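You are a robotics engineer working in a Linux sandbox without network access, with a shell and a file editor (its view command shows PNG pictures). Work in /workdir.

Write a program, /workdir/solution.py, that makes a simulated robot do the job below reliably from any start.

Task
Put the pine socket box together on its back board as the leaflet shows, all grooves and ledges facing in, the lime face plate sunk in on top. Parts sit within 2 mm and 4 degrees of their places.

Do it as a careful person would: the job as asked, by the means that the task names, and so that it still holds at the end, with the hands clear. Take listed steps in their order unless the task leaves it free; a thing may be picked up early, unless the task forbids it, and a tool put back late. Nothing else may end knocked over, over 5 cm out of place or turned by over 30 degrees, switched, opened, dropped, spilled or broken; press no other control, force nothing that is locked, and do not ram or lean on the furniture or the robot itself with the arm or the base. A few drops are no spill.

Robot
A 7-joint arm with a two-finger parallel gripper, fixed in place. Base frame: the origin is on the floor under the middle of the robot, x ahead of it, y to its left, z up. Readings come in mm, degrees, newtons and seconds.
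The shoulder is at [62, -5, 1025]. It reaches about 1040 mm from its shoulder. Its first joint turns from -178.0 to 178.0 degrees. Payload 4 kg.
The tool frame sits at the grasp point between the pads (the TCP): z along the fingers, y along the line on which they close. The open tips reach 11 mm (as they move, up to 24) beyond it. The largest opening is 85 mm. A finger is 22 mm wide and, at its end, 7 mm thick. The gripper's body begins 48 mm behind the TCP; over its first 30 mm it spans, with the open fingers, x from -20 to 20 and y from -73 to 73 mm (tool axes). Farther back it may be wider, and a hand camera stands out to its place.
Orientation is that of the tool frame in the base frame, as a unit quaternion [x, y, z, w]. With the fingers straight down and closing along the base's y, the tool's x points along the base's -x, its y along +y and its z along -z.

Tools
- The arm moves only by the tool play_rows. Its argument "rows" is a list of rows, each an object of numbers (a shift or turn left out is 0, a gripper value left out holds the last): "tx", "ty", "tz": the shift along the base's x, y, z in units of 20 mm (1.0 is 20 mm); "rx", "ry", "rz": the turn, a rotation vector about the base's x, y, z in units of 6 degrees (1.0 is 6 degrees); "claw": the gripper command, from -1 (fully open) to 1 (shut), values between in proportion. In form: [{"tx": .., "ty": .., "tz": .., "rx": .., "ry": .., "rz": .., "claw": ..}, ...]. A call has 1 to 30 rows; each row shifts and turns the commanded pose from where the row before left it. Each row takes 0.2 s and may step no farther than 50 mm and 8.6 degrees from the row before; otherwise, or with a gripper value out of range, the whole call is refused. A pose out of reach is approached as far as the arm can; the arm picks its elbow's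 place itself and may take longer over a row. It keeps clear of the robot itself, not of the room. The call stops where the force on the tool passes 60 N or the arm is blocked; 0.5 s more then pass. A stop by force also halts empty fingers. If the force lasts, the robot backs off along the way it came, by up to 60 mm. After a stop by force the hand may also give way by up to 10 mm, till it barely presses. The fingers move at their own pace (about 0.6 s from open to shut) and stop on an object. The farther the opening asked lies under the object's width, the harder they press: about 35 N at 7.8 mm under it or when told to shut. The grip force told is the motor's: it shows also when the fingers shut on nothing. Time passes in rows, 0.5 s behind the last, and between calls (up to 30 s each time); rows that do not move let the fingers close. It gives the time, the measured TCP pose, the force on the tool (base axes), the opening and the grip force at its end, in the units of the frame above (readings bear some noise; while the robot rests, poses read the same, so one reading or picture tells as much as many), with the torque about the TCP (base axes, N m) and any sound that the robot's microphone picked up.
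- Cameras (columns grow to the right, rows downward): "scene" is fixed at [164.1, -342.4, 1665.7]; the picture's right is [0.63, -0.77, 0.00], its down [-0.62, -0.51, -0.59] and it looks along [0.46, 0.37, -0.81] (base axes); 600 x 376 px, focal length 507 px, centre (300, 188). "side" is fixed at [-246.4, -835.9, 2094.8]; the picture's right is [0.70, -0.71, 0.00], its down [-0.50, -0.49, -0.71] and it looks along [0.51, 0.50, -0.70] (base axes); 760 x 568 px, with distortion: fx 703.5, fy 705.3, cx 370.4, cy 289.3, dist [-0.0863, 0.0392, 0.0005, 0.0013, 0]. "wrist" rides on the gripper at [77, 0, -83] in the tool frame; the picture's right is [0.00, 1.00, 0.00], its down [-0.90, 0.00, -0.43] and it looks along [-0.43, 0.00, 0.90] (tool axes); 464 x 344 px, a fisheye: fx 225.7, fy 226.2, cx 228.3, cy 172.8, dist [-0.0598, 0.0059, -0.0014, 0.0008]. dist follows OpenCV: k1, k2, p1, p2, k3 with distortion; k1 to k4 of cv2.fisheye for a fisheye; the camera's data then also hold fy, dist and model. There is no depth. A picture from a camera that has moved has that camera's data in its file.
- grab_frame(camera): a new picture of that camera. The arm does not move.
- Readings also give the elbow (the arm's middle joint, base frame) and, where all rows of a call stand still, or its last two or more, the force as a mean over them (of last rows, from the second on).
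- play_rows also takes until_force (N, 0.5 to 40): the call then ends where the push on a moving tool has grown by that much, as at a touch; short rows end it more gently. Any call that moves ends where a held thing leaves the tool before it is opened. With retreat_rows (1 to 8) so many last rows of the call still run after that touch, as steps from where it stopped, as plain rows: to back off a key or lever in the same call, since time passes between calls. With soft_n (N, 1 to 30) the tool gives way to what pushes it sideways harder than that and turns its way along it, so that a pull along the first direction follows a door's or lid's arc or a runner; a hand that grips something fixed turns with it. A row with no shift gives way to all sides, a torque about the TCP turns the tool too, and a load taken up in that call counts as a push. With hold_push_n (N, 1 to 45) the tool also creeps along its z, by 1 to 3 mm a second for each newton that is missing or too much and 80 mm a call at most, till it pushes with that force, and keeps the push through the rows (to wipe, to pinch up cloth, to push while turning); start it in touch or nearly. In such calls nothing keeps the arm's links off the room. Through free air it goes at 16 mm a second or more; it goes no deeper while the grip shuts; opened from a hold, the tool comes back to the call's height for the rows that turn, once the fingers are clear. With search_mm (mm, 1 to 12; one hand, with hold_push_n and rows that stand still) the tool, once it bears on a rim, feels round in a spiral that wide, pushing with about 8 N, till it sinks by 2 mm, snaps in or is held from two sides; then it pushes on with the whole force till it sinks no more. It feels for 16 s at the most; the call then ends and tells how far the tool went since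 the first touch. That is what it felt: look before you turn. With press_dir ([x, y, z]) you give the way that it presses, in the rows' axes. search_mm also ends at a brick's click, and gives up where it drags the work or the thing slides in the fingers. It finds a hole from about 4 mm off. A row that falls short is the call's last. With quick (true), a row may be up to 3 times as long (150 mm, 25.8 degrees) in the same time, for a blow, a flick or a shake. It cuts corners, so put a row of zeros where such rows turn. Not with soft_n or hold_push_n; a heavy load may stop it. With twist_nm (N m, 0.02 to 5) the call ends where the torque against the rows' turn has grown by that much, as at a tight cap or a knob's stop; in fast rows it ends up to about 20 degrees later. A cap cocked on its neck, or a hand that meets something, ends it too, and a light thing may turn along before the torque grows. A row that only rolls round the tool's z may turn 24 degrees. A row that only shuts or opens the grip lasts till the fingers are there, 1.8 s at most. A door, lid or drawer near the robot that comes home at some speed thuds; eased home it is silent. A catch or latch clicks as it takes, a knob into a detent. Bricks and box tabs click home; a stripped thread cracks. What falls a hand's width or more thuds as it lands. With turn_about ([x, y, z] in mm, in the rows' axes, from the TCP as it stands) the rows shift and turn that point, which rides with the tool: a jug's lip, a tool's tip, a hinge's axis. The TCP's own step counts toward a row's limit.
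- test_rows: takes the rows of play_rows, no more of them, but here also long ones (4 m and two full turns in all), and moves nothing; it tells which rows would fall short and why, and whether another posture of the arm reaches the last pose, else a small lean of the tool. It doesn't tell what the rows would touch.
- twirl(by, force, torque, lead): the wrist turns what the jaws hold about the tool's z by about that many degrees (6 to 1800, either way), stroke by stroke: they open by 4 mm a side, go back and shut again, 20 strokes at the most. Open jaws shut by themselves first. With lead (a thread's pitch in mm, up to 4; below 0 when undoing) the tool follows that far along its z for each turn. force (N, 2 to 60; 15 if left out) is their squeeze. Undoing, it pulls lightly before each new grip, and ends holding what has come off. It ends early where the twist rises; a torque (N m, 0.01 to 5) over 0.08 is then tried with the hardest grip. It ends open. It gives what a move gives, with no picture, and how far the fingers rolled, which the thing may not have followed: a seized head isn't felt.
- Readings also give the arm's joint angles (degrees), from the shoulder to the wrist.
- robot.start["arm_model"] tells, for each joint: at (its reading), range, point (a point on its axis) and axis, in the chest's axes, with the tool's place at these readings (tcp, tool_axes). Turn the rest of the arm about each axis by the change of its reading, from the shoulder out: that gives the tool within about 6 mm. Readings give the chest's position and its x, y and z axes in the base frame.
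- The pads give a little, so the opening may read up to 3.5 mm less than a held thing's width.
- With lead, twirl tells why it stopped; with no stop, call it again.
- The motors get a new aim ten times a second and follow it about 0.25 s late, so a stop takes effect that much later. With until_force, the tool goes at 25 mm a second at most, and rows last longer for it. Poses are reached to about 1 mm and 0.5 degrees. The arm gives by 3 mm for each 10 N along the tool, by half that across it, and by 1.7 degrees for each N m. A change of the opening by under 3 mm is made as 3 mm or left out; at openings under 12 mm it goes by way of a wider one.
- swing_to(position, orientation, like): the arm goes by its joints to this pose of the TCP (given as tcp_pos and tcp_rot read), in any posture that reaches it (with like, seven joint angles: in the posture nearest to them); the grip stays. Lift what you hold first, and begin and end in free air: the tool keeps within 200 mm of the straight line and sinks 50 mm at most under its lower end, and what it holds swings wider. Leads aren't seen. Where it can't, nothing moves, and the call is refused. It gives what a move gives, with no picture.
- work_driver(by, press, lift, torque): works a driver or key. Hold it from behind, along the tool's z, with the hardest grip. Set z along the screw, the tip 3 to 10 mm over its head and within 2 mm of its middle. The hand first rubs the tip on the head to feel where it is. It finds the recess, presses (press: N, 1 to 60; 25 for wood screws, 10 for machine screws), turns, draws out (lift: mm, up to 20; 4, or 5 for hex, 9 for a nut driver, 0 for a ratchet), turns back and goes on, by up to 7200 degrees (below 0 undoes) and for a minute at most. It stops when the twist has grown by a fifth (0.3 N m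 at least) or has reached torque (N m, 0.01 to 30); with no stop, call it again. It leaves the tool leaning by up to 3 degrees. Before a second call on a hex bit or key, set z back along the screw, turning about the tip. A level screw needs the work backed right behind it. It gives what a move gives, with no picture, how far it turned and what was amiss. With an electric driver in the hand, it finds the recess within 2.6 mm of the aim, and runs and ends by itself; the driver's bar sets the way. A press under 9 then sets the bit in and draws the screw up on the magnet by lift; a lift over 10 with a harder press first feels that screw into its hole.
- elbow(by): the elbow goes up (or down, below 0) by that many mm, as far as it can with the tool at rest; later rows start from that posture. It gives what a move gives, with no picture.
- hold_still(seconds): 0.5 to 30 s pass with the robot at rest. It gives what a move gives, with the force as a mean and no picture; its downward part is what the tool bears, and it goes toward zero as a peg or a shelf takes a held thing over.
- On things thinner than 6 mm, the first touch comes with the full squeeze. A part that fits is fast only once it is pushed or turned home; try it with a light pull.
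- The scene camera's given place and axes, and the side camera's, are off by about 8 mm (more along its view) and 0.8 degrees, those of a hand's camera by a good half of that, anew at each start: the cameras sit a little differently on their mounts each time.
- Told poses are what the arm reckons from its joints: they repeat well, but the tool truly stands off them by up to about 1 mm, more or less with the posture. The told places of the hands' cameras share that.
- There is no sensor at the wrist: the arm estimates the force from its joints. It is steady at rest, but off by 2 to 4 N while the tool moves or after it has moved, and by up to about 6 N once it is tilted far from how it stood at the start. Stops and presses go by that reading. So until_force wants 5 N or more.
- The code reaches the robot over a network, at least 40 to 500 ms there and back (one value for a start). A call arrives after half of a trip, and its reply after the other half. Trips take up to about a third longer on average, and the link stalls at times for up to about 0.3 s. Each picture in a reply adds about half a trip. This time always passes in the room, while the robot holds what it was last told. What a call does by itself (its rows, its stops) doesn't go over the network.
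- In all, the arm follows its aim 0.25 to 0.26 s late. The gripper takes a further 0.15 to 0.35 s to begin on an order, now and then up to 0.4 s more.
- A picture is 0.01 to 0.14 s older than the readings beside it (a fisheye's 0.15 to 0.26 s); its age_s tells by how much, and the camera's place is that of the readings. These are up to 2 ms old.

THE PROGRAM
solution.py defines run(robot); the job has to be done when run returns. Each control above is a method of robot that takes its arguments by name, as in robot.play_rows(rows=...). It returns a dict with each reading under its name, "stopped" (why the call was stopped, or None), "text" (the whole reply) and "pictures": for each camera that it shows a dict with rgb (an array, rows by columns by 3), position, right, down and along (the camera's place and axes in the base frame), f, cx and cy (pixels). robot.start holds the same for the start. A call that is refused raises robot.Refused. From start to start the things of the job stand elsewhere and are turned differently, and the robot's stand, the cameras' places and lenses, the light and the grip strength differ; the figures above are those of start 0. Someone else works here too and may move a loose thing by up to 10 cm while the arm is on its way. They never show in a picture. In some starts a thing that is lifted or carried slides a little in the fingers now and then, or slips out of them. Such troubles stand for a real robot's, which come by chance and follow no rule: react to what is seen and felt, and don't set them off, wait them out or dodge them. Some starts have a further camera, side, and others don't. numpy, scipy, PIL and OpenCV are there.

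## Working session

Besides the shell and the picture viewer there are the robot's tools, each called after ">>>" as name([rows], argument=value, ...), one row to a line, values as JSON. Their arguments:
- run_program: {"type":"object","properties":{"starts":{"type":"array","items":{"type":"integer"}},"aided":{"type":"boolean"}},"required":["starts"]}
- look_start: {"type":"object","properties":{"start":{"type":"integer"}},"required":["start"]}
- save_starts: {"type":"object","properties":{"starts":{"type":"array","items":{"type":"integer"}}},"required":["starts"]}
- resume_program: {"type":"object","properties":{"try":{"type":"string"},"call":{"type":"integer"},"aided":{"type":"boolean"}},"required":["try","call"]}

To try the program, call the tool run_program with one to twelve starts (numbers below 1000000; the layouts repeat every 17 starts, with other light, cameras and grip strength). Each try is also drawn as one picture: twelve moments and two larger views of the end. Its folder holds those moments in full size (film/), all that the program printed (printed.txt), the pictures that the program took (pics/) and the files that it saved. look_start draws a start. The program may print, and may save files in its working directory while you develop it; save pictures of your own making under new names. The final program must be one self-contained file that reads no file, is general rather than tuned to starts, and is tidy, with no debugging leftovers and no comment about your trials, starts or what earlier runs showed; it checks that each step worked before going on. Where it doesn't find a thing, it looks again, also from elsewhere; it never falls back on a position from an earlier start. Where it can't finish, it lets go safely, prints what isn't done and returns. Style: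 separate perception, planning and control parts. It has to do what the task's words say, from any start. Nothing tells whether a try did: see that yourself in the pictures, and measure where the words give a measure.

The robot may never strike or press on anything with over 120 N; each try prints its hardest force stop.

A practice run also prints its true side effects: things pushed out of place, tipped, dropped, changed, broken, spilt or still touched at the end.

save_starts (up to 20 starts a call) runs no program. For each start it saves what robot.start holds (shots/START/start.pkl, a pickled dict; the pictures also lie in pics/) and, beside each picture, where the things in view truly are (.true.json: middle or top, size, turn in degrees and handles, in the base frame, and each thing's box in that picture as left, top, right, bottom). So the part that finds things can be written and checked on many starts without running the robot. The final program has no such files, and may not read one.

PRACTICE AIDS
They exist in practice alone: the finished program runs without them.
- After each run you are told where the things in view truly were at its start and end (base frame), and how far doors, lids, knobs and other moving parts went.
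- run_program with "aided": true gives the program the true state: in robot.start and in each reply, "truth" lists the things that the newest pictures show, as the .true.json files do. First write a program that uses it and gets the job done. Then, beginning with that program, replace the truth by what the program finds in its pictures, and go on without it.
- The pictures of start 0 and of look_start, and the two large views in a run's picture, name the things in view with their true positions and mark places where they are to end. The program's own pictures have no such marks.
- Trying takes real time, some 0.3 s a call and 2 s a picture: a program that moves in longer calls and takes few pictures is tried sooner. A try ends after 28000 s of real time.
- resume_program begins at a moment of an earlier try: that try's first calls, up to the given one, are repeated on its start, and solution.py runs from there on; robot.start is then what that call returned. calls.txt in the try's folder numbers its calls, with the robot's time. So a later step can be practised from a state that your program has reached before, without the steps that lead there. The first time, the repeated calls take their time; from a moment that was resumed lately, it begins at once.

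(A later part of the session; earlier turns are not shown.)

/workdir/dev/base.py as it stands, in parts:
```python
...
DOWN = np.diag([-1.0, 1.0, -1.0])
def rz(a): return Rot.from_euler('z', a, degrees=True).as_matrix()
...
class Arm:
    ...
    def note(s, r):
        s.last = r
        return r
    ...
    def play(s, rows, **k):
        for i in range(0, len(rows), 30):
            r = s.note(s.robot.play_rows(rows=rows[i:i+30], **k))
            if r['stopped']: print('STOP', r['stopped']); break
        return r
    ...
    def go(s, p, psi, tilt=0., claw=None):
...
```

View /workdir/tmp/b.png

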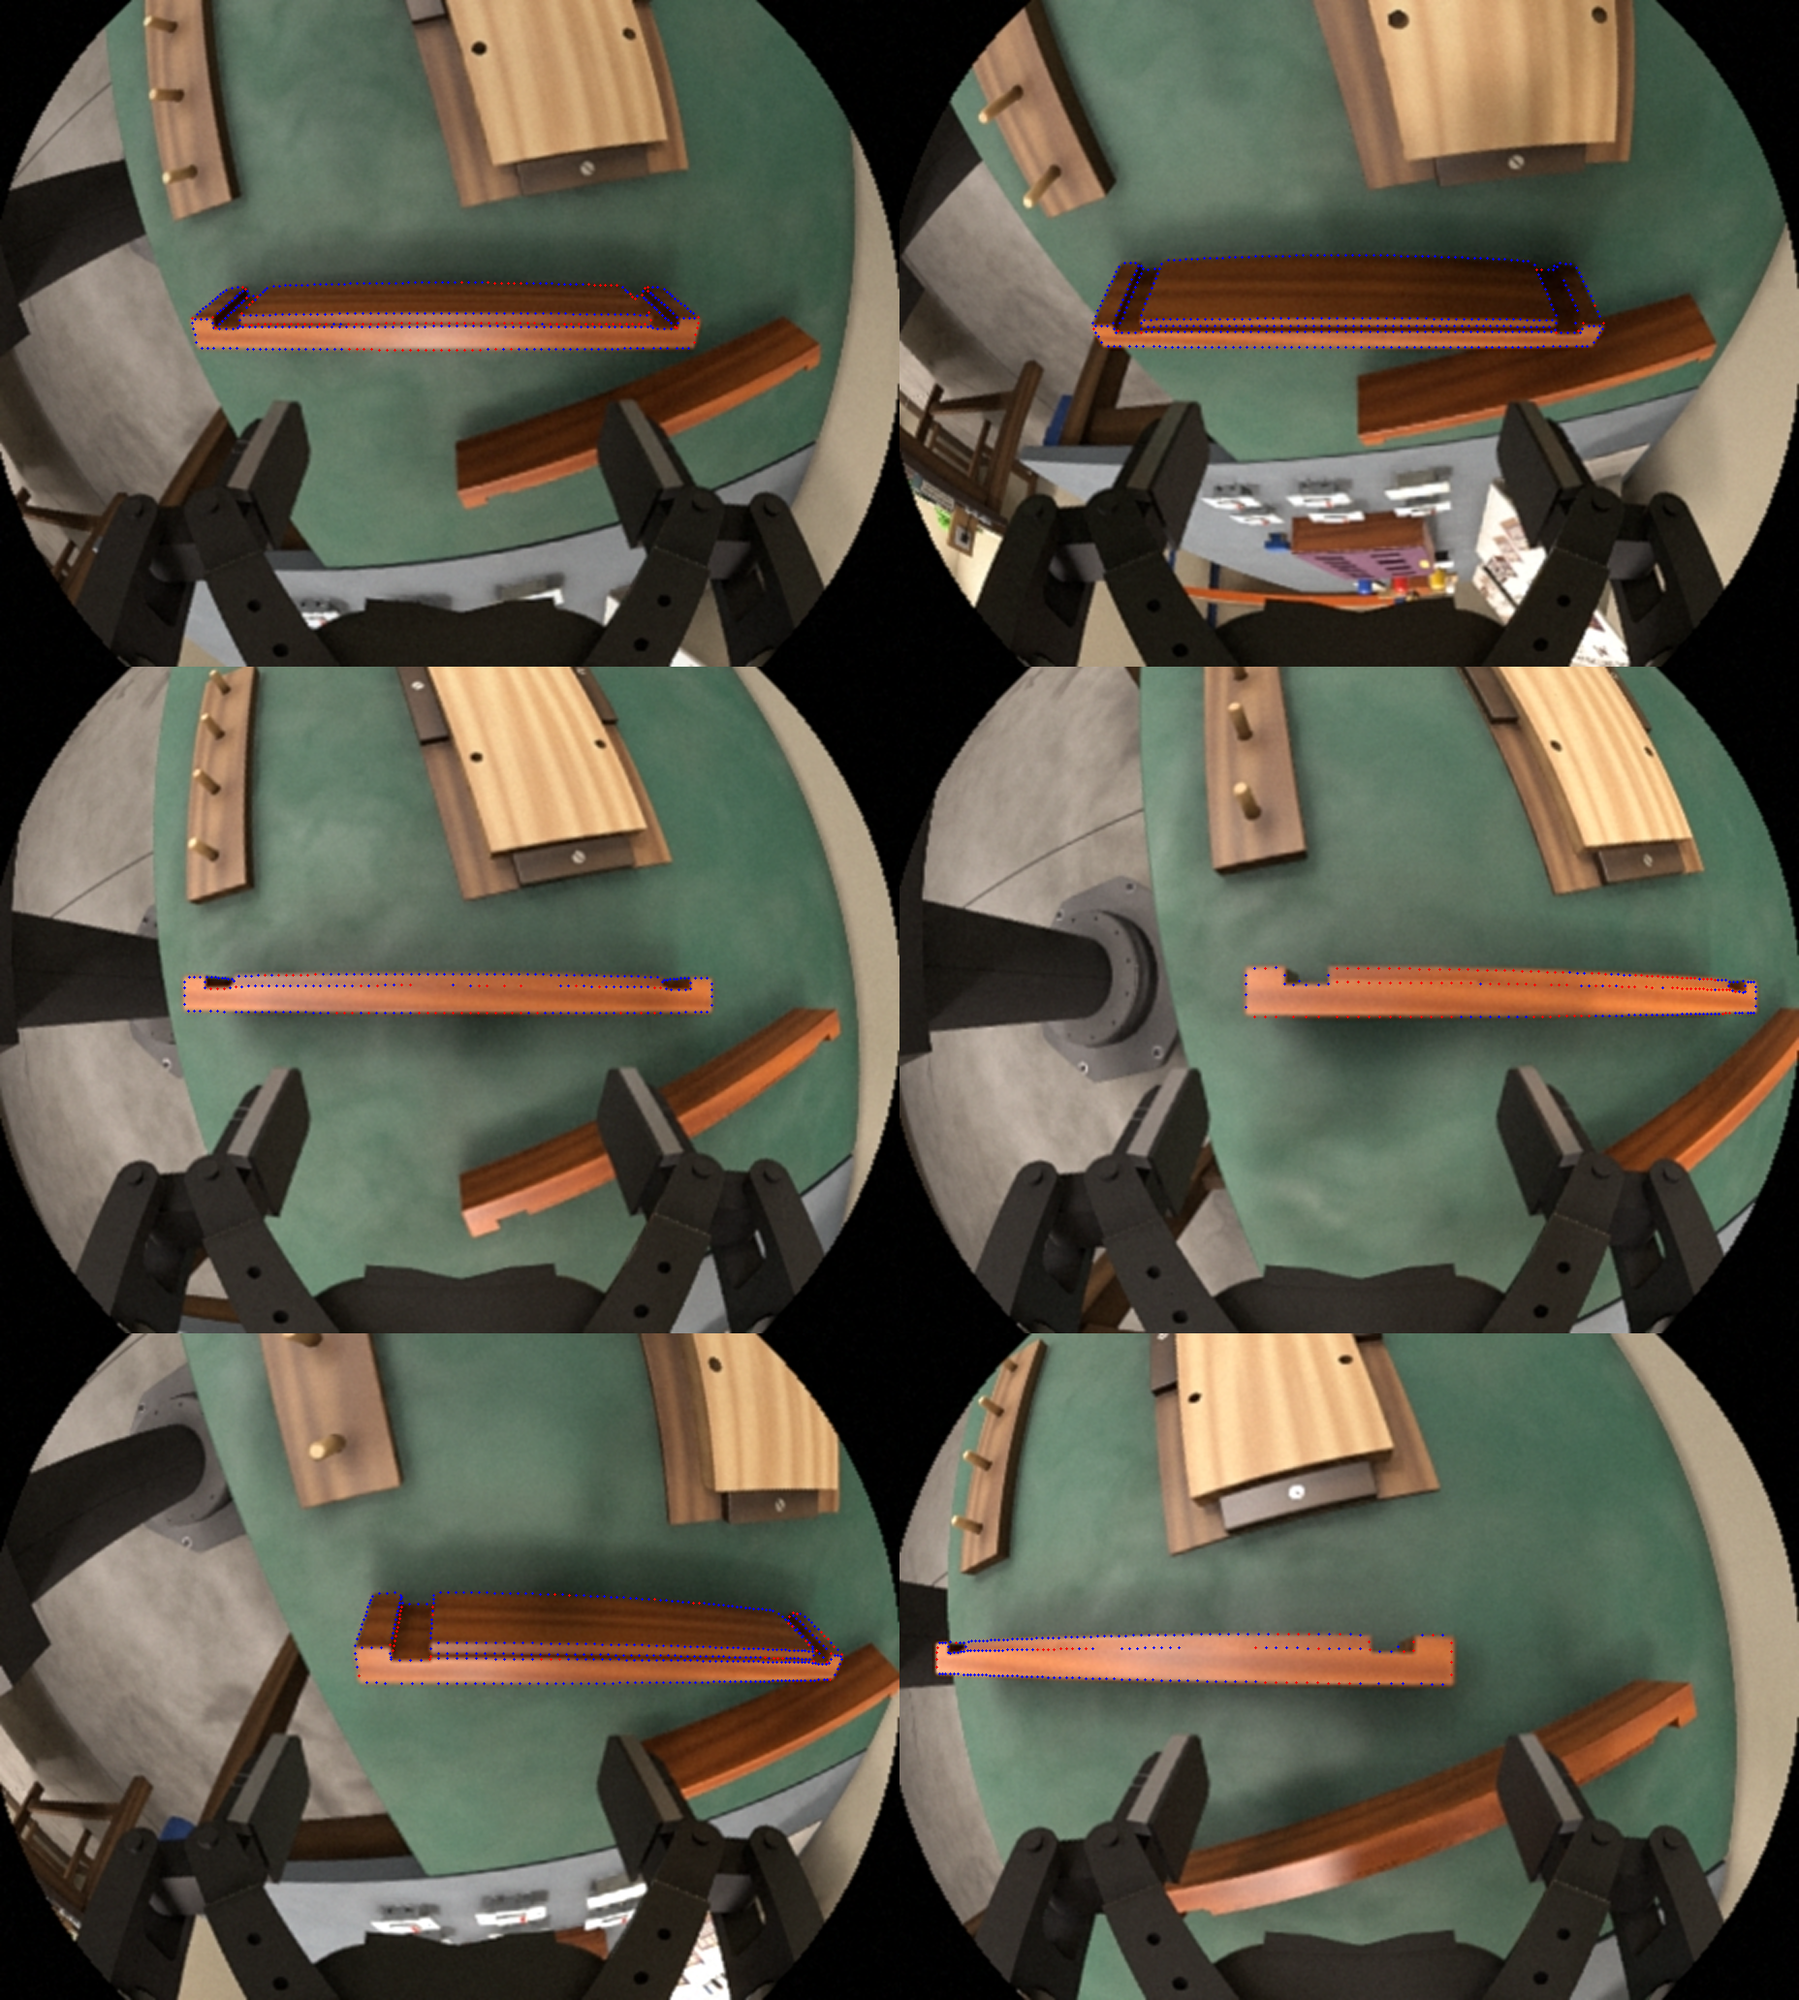

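```bash
cd /workdir; cat > dev/e3.py <<'E'
def run(robot):
    np.set_printoptions(precision=2, suppress=True, linewidth=200)
    a = Arm(robot)
    def rep(tag, p, psi=180):
        r = a.last
        print(tag, 't', r['time_s'], 'err', a.p - p, Rot.from_matrix(a.R @ (rz(psi) @ DOWN).T).as_rotvec(degrees=True), 'F', r['wrist_force'], 'gap', r['finger_gap'], r['grasp_force'], r['stopped'])
    a.go([450, 200, 1000], 180)
    p = np.array([600, -25, 850.])
    a.go(p, 180); rep('go', p)
    a.note(robot.hold_still(seconds=1)); rep('hold', p)
    a.play([{}]); rep('zero', p)
    a.play([{}]); rep('zero', p)
    for k in range(3):
        a.go(p, 180); rep('again', p)
    for k in range(6):
        a.play([dict(tx=0.3/20)]); rep('dx .3', p)
    for k in range(6):
        a.play([dict(ty=0.3/20)]); rep('dy .3', p)
    for k in range(6):
        a.play([dict(tz=-5/20)]); rep('dz -5', p)
    for k in range(3):
        a.play([dict(rz=.2/6)]); rep('rz .2', p)
    for k in range(3):
        a.play([dict(tz=5/20)]); rep('dz 5', p)
    for p in ([650, 0, 830.], [700, -80, 830.], [500, -80, 830.]):
        p = np.array(p)
        for k in range(4):
            a.go(p, 180); rep('go', p)
    # tip heights
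    for claw in (1, 0.5, -1):
        p = np.array([585, -25, 780.])
        a.go(p+[0, 0, 30], 180, claw=claw); a.go(p, 180); rep('pre', p)
        a.play([dict(tz=-2/20)] * 18, until_force=6); rep(f'touch {claw}', p); print(a.last['text'], a.last.keys())
        a.note(robot.hold_still(seconds=.5)); rep('hold', p)
        for k in range(3):
            a.play([dict(tz=-1/20)]); rep('dz -1', p)
        a.play([dict(tz=1)])
E
cat dev/base.py dev/e3.py > solution.py
```

```text
(no output)
```

>>> run_program(starts=[0])

```text
start 0: the program ran to its end; ended at 95 s after 68 calls; force stops 0; side effects: none; picture: runs/005_start0/film.png
truly, at the start (base frame, mm): dowel middle [507.0, -15.0, 759.0], turned -95.0 degrees; dowel middle [504.0, -54.0, 759.0], turned -95.0 degrees; dowel middle [501.0, -94.0, 759.0], turned -95.0 degrees; long side middle [597.0, -189.0, 760.0], turned 166.0 degrees; end piece middle [495.0, 217.0, 760.0], turned 52.0 degrees; long side middle [692.0, -267.0, 760.0], turned 7.0 degrees; end piece middle [647.0, 363.0, 760.0], turned -159.0 degrees; lime face plate middle [580.0, 345.0, 754.0], turned -90.0 degrees; plate rest middle [580.0, 345.0, 746.0], turned -90.0 degrees; dowel block middle [506.0, -35.0, 746.0], turned -95.0 degrees; socket box leaflet middle [781.0, 335.0, 873.0], turned -90.0 degrees
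truly, at the end (base frame, mm): dowel middle [510.0, 25.0, 759.0], turned -95.0 degrees; dowel middle [507.0, -15.0, 759.0], turned -95.0 degrees; dowel middle [504.0, -54.0, 759.0], turned -95.0 degrees; dowel middle [501.0, -94.0, 759.0], turned -95.0 degrees; long side middle [597.0, -189.0, 760.0], turned 166.0 degrees; end piece middle [495.0, 217.0, 760.0], turned 52.0 degrees; long side middle [692.0, -267.0, 760.0], turned 7.0 degrees; end piece middle [647.0, 363.0, 760.0], turned -159.0 degrees; lime face plate middle [580.0, 345.0, 754.0], turned -90.0 degrees; dowel block middle [506.0, -35.0, 746.0], turned -95.0 degrees; back board middle [670.0, -25.0, 749.0], turned -90.0 degrees; plate rest middle [580.0, 345.0, 746.0], turned -90.0 degrees; socket box leaflet middle [781.0, 335.0, 873.0], turned -90.0 degrees; clip-in blank middle [600.0, -452.0, 748.0], turned -86.0 degrees; clip-in switch middle [505.0, -452.0, 750.0], turned -93.0 degrees
.0, 1024.7]
chest axes: [[1.0, 0.0, 0.0], [0.0, 1.0, 0.0], [0.0, 0.0, 1.0]]
stopped in row 11: the force on the tool changed by as much as was asked; the commanded pose now lies on the row's line, as far along as the tool got dict_keys(['stopped', 'text', 'time_s', 'tcp_pos', 'tcp_rot', 'wrist_force', 'torque', 'finger_gap', 'grasp_force', 'joint angles', 'elbow', "joints allow a turn about the tool's z of", 'chest position', 'chest axes', 'stopped in row 11', 'pictures'])
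hold t 77.3 err [ -0.1   0.4 -16.1] [ 0.11 -0.    0.  ] F [2.6, -0.6, -3.8] gap 20.8 0.0 None
dz -1 t 78.4 err [ -0.1   0.5 -16.1] [ 0.11 -0.    0.  ] F [1.8, -0.5, -2.0] gap 20.8 0.0 None
dz -1 t 79.5 err [ -0.1   0.5 -16.1] [ 0.11 -0.    0.  ] F [1.3, -0.4, 0.3] gap 20.8 0.0 None
dz -1 t 80.7 err [ -0.1   0.5 -16.2] [ 0.11 -0.    0.  ] F [0.8, -0.4, 2.1] gap 20.8 0.1 None
pre t 84.5 err [-0.2 -0.2 -0.1] [ 0.11 -0.    0.  ] F [2.8, 0.3, -4.3] gap 84.8 0.0 None
STOP stopped in row 17: the force on the tool changed by as much as was asked; the commanded pose now lies on the row's line, as far along as the tool got
touch -1 t 88.9 err [ -0.2  -0.2 -29.1] [0. 0. 0.] F [2.2, 0.0, -1.9] gap 84.8 0.2 stopped in row 17: the force on the tool changed by as much as was asked; the commanded pose now lies on the row's line, as far along as the tool got
time_s: 88.9
tcp_pos: [584.8, -25.2, 750.9]
tcp_rot: [1.0, 0.0, 0.0, 0.0]
wrist_force: [2.2, 0.0, -1.9]
torque: [-0.03, 0.31, 0.04]
finger_gap: 84.8
grasp_force: 0.2
joint angles: [4.8, 49.8, 12.9, 90.0, -14.9, 41.9, 14.8]
elbow: [380.9, 21.9, 1294.9]
joints allow a turn about the tool's z of: [230.0, -220.0]
chest position: [0.1, 0.0, 1024.7]
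chest axes: [[1.0, 0.0, 0.0], [0.0, 1.0, 0.0], [0.0, 0.0, 1.0]]
stopped in row 17: the force on the tool changed by as much as was asked; the commanded pose now lies on the row's line, as far along as the tool got dict_keys(['stopped', 'text', 'time_s', 'tcp_pos', 'tcp_rot', 'wrist_force', 'torque', 'finger_gap', 'grasp_force', 'joint angles', 'elbow', "joints allow a turn about the tool's z of", 'chest position', 'chest axes', 'stopped in row 17', 'pictures'])
hold t 90.3 err [ -0.2  -0.2 -29.1] [ 0.11 -0.    0.  ] F [2.1, 0.0, -2.0] gap 84.8 0.4 None
dz -1 t 91.4 err [ -0.1  -0.2 -29.2] [0. 0. 0.] F [2.0, 0.2, -0.5] gap 85.2 0.1 None
dz -1 t 92.5 err [ -0.1  -0.3 -29.3] [0. 0. 0.] F [1.6, -0.1, 1.7] gap 85.2 1.0 None
dz -1 t 93.7 err [ -0.1  -0.4 -29.4] [ 0.11 -0.    0.  ] F [0.8, 0.1, 3.4] gap 85.6 1.8 None
```

```bash
cd /workdir; cat runs/005_start0/printed.txt | grep -v -e chest -e elbow -e '^joint' -e ^tcp -e ^wrist -e ^finger -e ^grasp -e ^time
```

```text
go t 7.9 err [ 0.3  0.1 -0.6] [ 0.34  0.23 -0.11] F [1.4, -2.2, -1.1] gap 85.2 0.0 None
hold t 9.9 err [ 0.  -0.2  0.1] [ 0.11 -0.   -0.11] F [1.0, -1.6, -2.3] gap 85.2 0.0 None
zero t 11.0 err [-0.1 -0.2  0.1] [ 0.11 -0.   -0.11] F [1.2, -1.4, -2.5] gap 85.2 0.0 None
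zero t 12.2 err [-0.1 -0.2  0.1] [ 0.11 -0.   -0.11] F [1.2, -1.6, -2.3] gap 85.2 0.0 None
again t 13.3 err [-0.2 -0.1  0.3] [-0.23 -0.23  0.34] F [1.7, -0.3, -0.4] gap 85.2 0.0 None
again t 14.4 err [ 0.   0.  -0.2] [ 0.34  0.23 -0.34] F [2.2, -1.2, -2.1] gap 85.2 0.1 None
again t 15.6 err [-0.1  0.2  0. ] [-0.11 -0.11  0.34] F [1.7, -1.0, -2.3] gap 85.2 0.0 None
dx .3 t 16.7 err [-0.1  0.1 -0.1] [-0.11 -0.11  0.34] F [1.7, -1.1, -2.1] gap 85.2 0.0 None
dx .3 t 17.8 err [-0.1  0.1 -0.1] [-0.11 -0.11  0.34] F [1.8, -0.9, -2.3] gap 85.2 0.1 None
dx .3 t 18.9 err [ 1.5 -0.2 -0.1] [-0.11 -0.11  0.23] F [1.9, -3.7, -0.4] gap 85.2 0.1 None
dx .3 t 20.0 err [ 1.6 -0.1  0.1] [-0.11 -0.11  0.34] F [2.0, -4.0, -0.3] gap 85.2 0.1 None
dx .3 t 21.2 err [ 1.5 -0.1  0. ] [-0.11 -0.11  0.11] F [2.0, -3.9, -0.2] gap 85.2 0.0 None
dx .3 t 22.3 err [ 1.5 -0.1  0. ] [-0.11 -0.11  0.11] F [1.5, -3.9, -0.1] gap 85.2 0.0 None
dy .3 t 23.4 err [ 2.4  0.7 -0.3] [-0.11 -0.11  0.34] F [1.2, -2.7, -1.3] gap 85.2 0.1 None
dy .3 t 24.5 err [ 2.4  0.6 -0.2] [-0.11 -0.11  0.34] F [1.1, -2.6, -1.5] gap 85.2 0.0 None
dy .3 t 25.6 err [ 2.4  0.6 -0.2] [-0.11 -0.11  0.34] F [1.1, -2.6, -1.4] gap 85.2 0.0 None
dy .3 t 26.7 err [ 1.6  1.5 -0.2] [-0.11 -0.23  0.34] F [2.3, -2.0, -2.9] gap 85.2 0.0 None
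dy .3 t 27.9 err [ 1.6  1.4 -0.2] [-0.11 -0.11  0.34] F [2.2, -2.0, -3.1] gap 85.2 0.1 None
dy .3 t 29.0 err [2.3 2.1 0. ] [-0.11 -0.11  0.34] F [1.8, -2.3, -3.9] gap 85.2 0.0 None
dz -5 t 30.1 err [ 2.4  1.9 -5.7] [-0.11 -0.11  0.23] F [0.9, -3.1, -2.5] gap 85.2 0.1 None
dz -5 t 31.2 err [  2.4   2.  -10.4] [-0.11 -0.11  0.23] F [2.6, -2.0, -2.1] gap 85.2 0.1 None
dz -5 t 32.3 err [  2.2   2.  -15. ] [-0.11 -0.11  0.23] F [3.6, -0.5, -1.6] gap 85.2 0.2 None
dz -5 t 33.4 err [  2.2   2.  -20.6] [-0.11 -0.11  0.23] F [1.2, -0.2, -2.3] gap 85.2 0.1 None
dz -5 t 34.5 err [  2.4   2.1 -25.5] [-0.11 -0.11  0.23] F [1.4, -0.8, -1.6] gap 85.2 0.0 None
dz -5 t 35.7 err [  1.9   2.  -30.1] [-0.11 -0.11  0.23] F [2.6, 0.3, -0.5] gap 85.2 0.0 None
rz .2 t 36.8 err [  1.8   2.  -30.2] [-0.11 -0.11  0.23] F [2.7, 0.4, -0.7] gap 85.2 0.1 None
rz .2 t 37.9 err [  1.8   1.9 -30.2] [-0.11 -0.11  0.8 ] F [2.9, -1.2, -1.6] gap 85.2 0.1 None
rz .2 t 39.0 err [  1.8   2.  -30.2] [-0.11 -0.11  0.69] F [2.9, -1.4, -1.6] gap 85.2 0.1 None
dz 5 t 40.2 err [  2.1   1.4 -25.1] [-0.11 -0.23  0.69] F [1.6, -0.3, -2.2] gap 85.2 0.1 None
dz 5 t 41.3 err [  2.    1.8 -20.4] [-0.11 -0.23  0.8 ] F [1.9, -1.5, -2.1] gap 85.2 0.1 None
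dz 5 t 42.4 err [  1.4   1.9 -15.4] [-0.11 -0.11  0.8 ] F [1.3, 0.2, -3.8] gap 85.2 0.1 None
go t 43.7 err [ 1.   0.6 -0.4] [-0.57  0.23  0.23] F [1.8, -0.3, -1.7] gap 85.2 0.0 None
go t 44.8 err [ 0.  -0.6  1.2] [ 0.34 -0.    0.11] F [1.5, -2.3, -2.8] gap 85.2 0.0 None
go t 45.9 err [-0.7  0.4 -0.8] [ 0.34  0.11 -0.34] F [1.9, -1.1, -3.9] gap 85.2 0.0 None
go t 47.0 err [ 0.1 -0.4 -0.4] [-0.11 -0.34  0.23] F [-0.1, 1.0, -1.6] gap 85.2 0.1 None
go t 48.6 err [0.3 0.1 0.1] [-0.34  0.34 -0.23] F [1.2, -0.1, -2.3] gap 85.2 0.0 None
go t 49.7 err [-0.1  0.3  0.6] [-0.11 -0.23 -0.23] F [3.4, -1.2, -1.9] gap 85.2 0.0 None
go t 50.8 err [ 0.   0.2 -0.9] [0.34 0.11 0.34] F [1.9, 0.6, -3.5] gap 85.2 0.2 None
go t 51.9 err [-0.4 -0.1  0.9] [-0.11 -0.23 -0.34] F [2.0, -2.3, -3.5] gap 85.2 0.0 None
go t 54.0 err [-0.2 -0.4  0.1] [-0.11 -0.11  0.23] F [2.5, -0.8, -1.7] gap 85.2 0.1 None
go t 55.1 err [ 0.1 -0.4  0. ] [0.34 0.34 0.23] F [3.0, 1.4, -3.4] gap 85.2 0.1 None
go t 56.2 err [ 0.9  0.3 -0.2] [-0.11  0.   -0.34] F [2.5, -2.6, -1.0] gap 85.2 0.1 None
go t 57.4 err [-0.3  0.3 -0.2] [-0.11  0.    0.23] F [0.4, -0.4, -0.3] gap 85.2 0.0 None
pre t 60.8 err [-0.2 -0.4 -0.3] [0.11 0.11 0.  ] F [0.2, -1.9, -2.9] gap 0.0 28.7 None
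STOP stopped in row 11: the force on the tool changed by as much as was asked; the commanded pose now lies on the row's line, as far along as the tool got
touch 1 t 63.9 err [ -0.2  -0.6 -16.3] [0.11 0.11 0.  ] F [0.4, 0.0, -2.3] gap 0.0 28.5 stopped in row 11: the force on the tool changed by as much as was asked; the commanded pose now lies on the row's line, as far along as the tool got
torque: [0.05, 0.13, 0.08]
hold t 65.3 err [  0.   -0.5 -16.3] [ 0.11 -0.    0.  ] F [0.8, 0.3, -2.9] gap 0.0 28.4 None
dz -1 t 66.5 err [  0.   -0.5 -16.3] [ 0.11 -0.    0.  ] F [0.3, 0.2, -0.8] gap 0.0 28.9 None
dz -1 t 67.6 err [  0.   -0.5 -16.3] [ 0.11 -0.    0.  ] F [-0.3, 0.2, 1.3] gap 0.0 28.3 None
dz -1 t 68.7 err [  0.   -0.5 -16.3] [ 0.11 -0.    0.  ] F [-0.7, 0.3, 3.0] gap 0.0 28.0 None
pre t 72.7 err [0.1 0.  0.8] [ 0.11 -0.    0.11] F [1.0, 0.1, -4.2] gap 20.8 0.0 None
STOP stopped in row 11: the force on the tool changed by as much as was asked; the commanded pose now lies on the row's line, as far along as the tool got
touch 0.5 t 75.9 err [ -0.3   0.5 -16.1] [ 0.11 -0.    0.  ] F [2.0, -0.4, -3.3] gap 20.8 0.0 stopped in row 11: the force on the tool changed by as much as was asked; the commanded pose now lies on the row's line, as far along as the tool got
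torque: [0.08, 0.42, 0.17]
hold t 77.3 err [ -0.1   0.4 -16.1] [ 0.11 -0.    0.  ] F [2.6, -0.6, -3.8] gap 20.8 0.0 None
dz -1 t 78.4 err [ -0.1   0.5 -16.1] [ 0.11 -0.    0.  ] F [1.8, -0.5, -2.0] gap 20.8 0.0 None
dz -1 t 79.5 err [ -0.1   0.5 -16.1] [ 0.11 -0.    0.  ] F [1.3, -0.4, 0.3] gap 20.8 0.0 None
dz -1 t 80.7 err [ -0.1   0.5 -16.2] [ 0.11 -0.    0.  ] F [0.8, -0.4, 2.1] gap 20.8 0.1 None
pre t 84.5 err [-0.2 -0.2 -0.1] [ 0.11 -0.    0.  ] F [2.8, 0.3, -4.3] gap 84.8 0.0 None
STOP stopped in row 17: the force on the tool changed by as much as was asked; the commanded pose now lies on the row's line, as far along as the tool got
touch -1 t 88.9 err [ -0.2  -0.2 -29.1] [0. 0. 0.] F [2.2, 0.0, -1.9] gap 84.8 0.2 stopped in row 17: the force on the tool changed by as much as was asked; the commanded pose now lies on the row's line, as far along as the tool got
torque: [-0.03, 0.31, 0.04]
hold t 90.3 err [ -0.2  -0.2 -29.1] [ 0.11 -0.    0.  ] F [2.1, 0.0, -2.0] gap 84.8 0.4 None
dz -1 t 91.4 err [ -0.1  -0.2 -29.2] [0. 0. 0.] F [2.0, 0.2, -0.5] gap 85.2 0.1 None
dz -1 t 92.5 err [ -0.1  -0.3 -29.3] [0. 0. 0.] F [1.6, -0.1, 1.7] gap 85.2 1.0 None
dz -1 t 93.7 err [ -0.1  -0.4 -29.4] [ 0.11 -0.    0.  ] F [0.8, 0.1, 3.4] gap 85.6 1.8 None
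```

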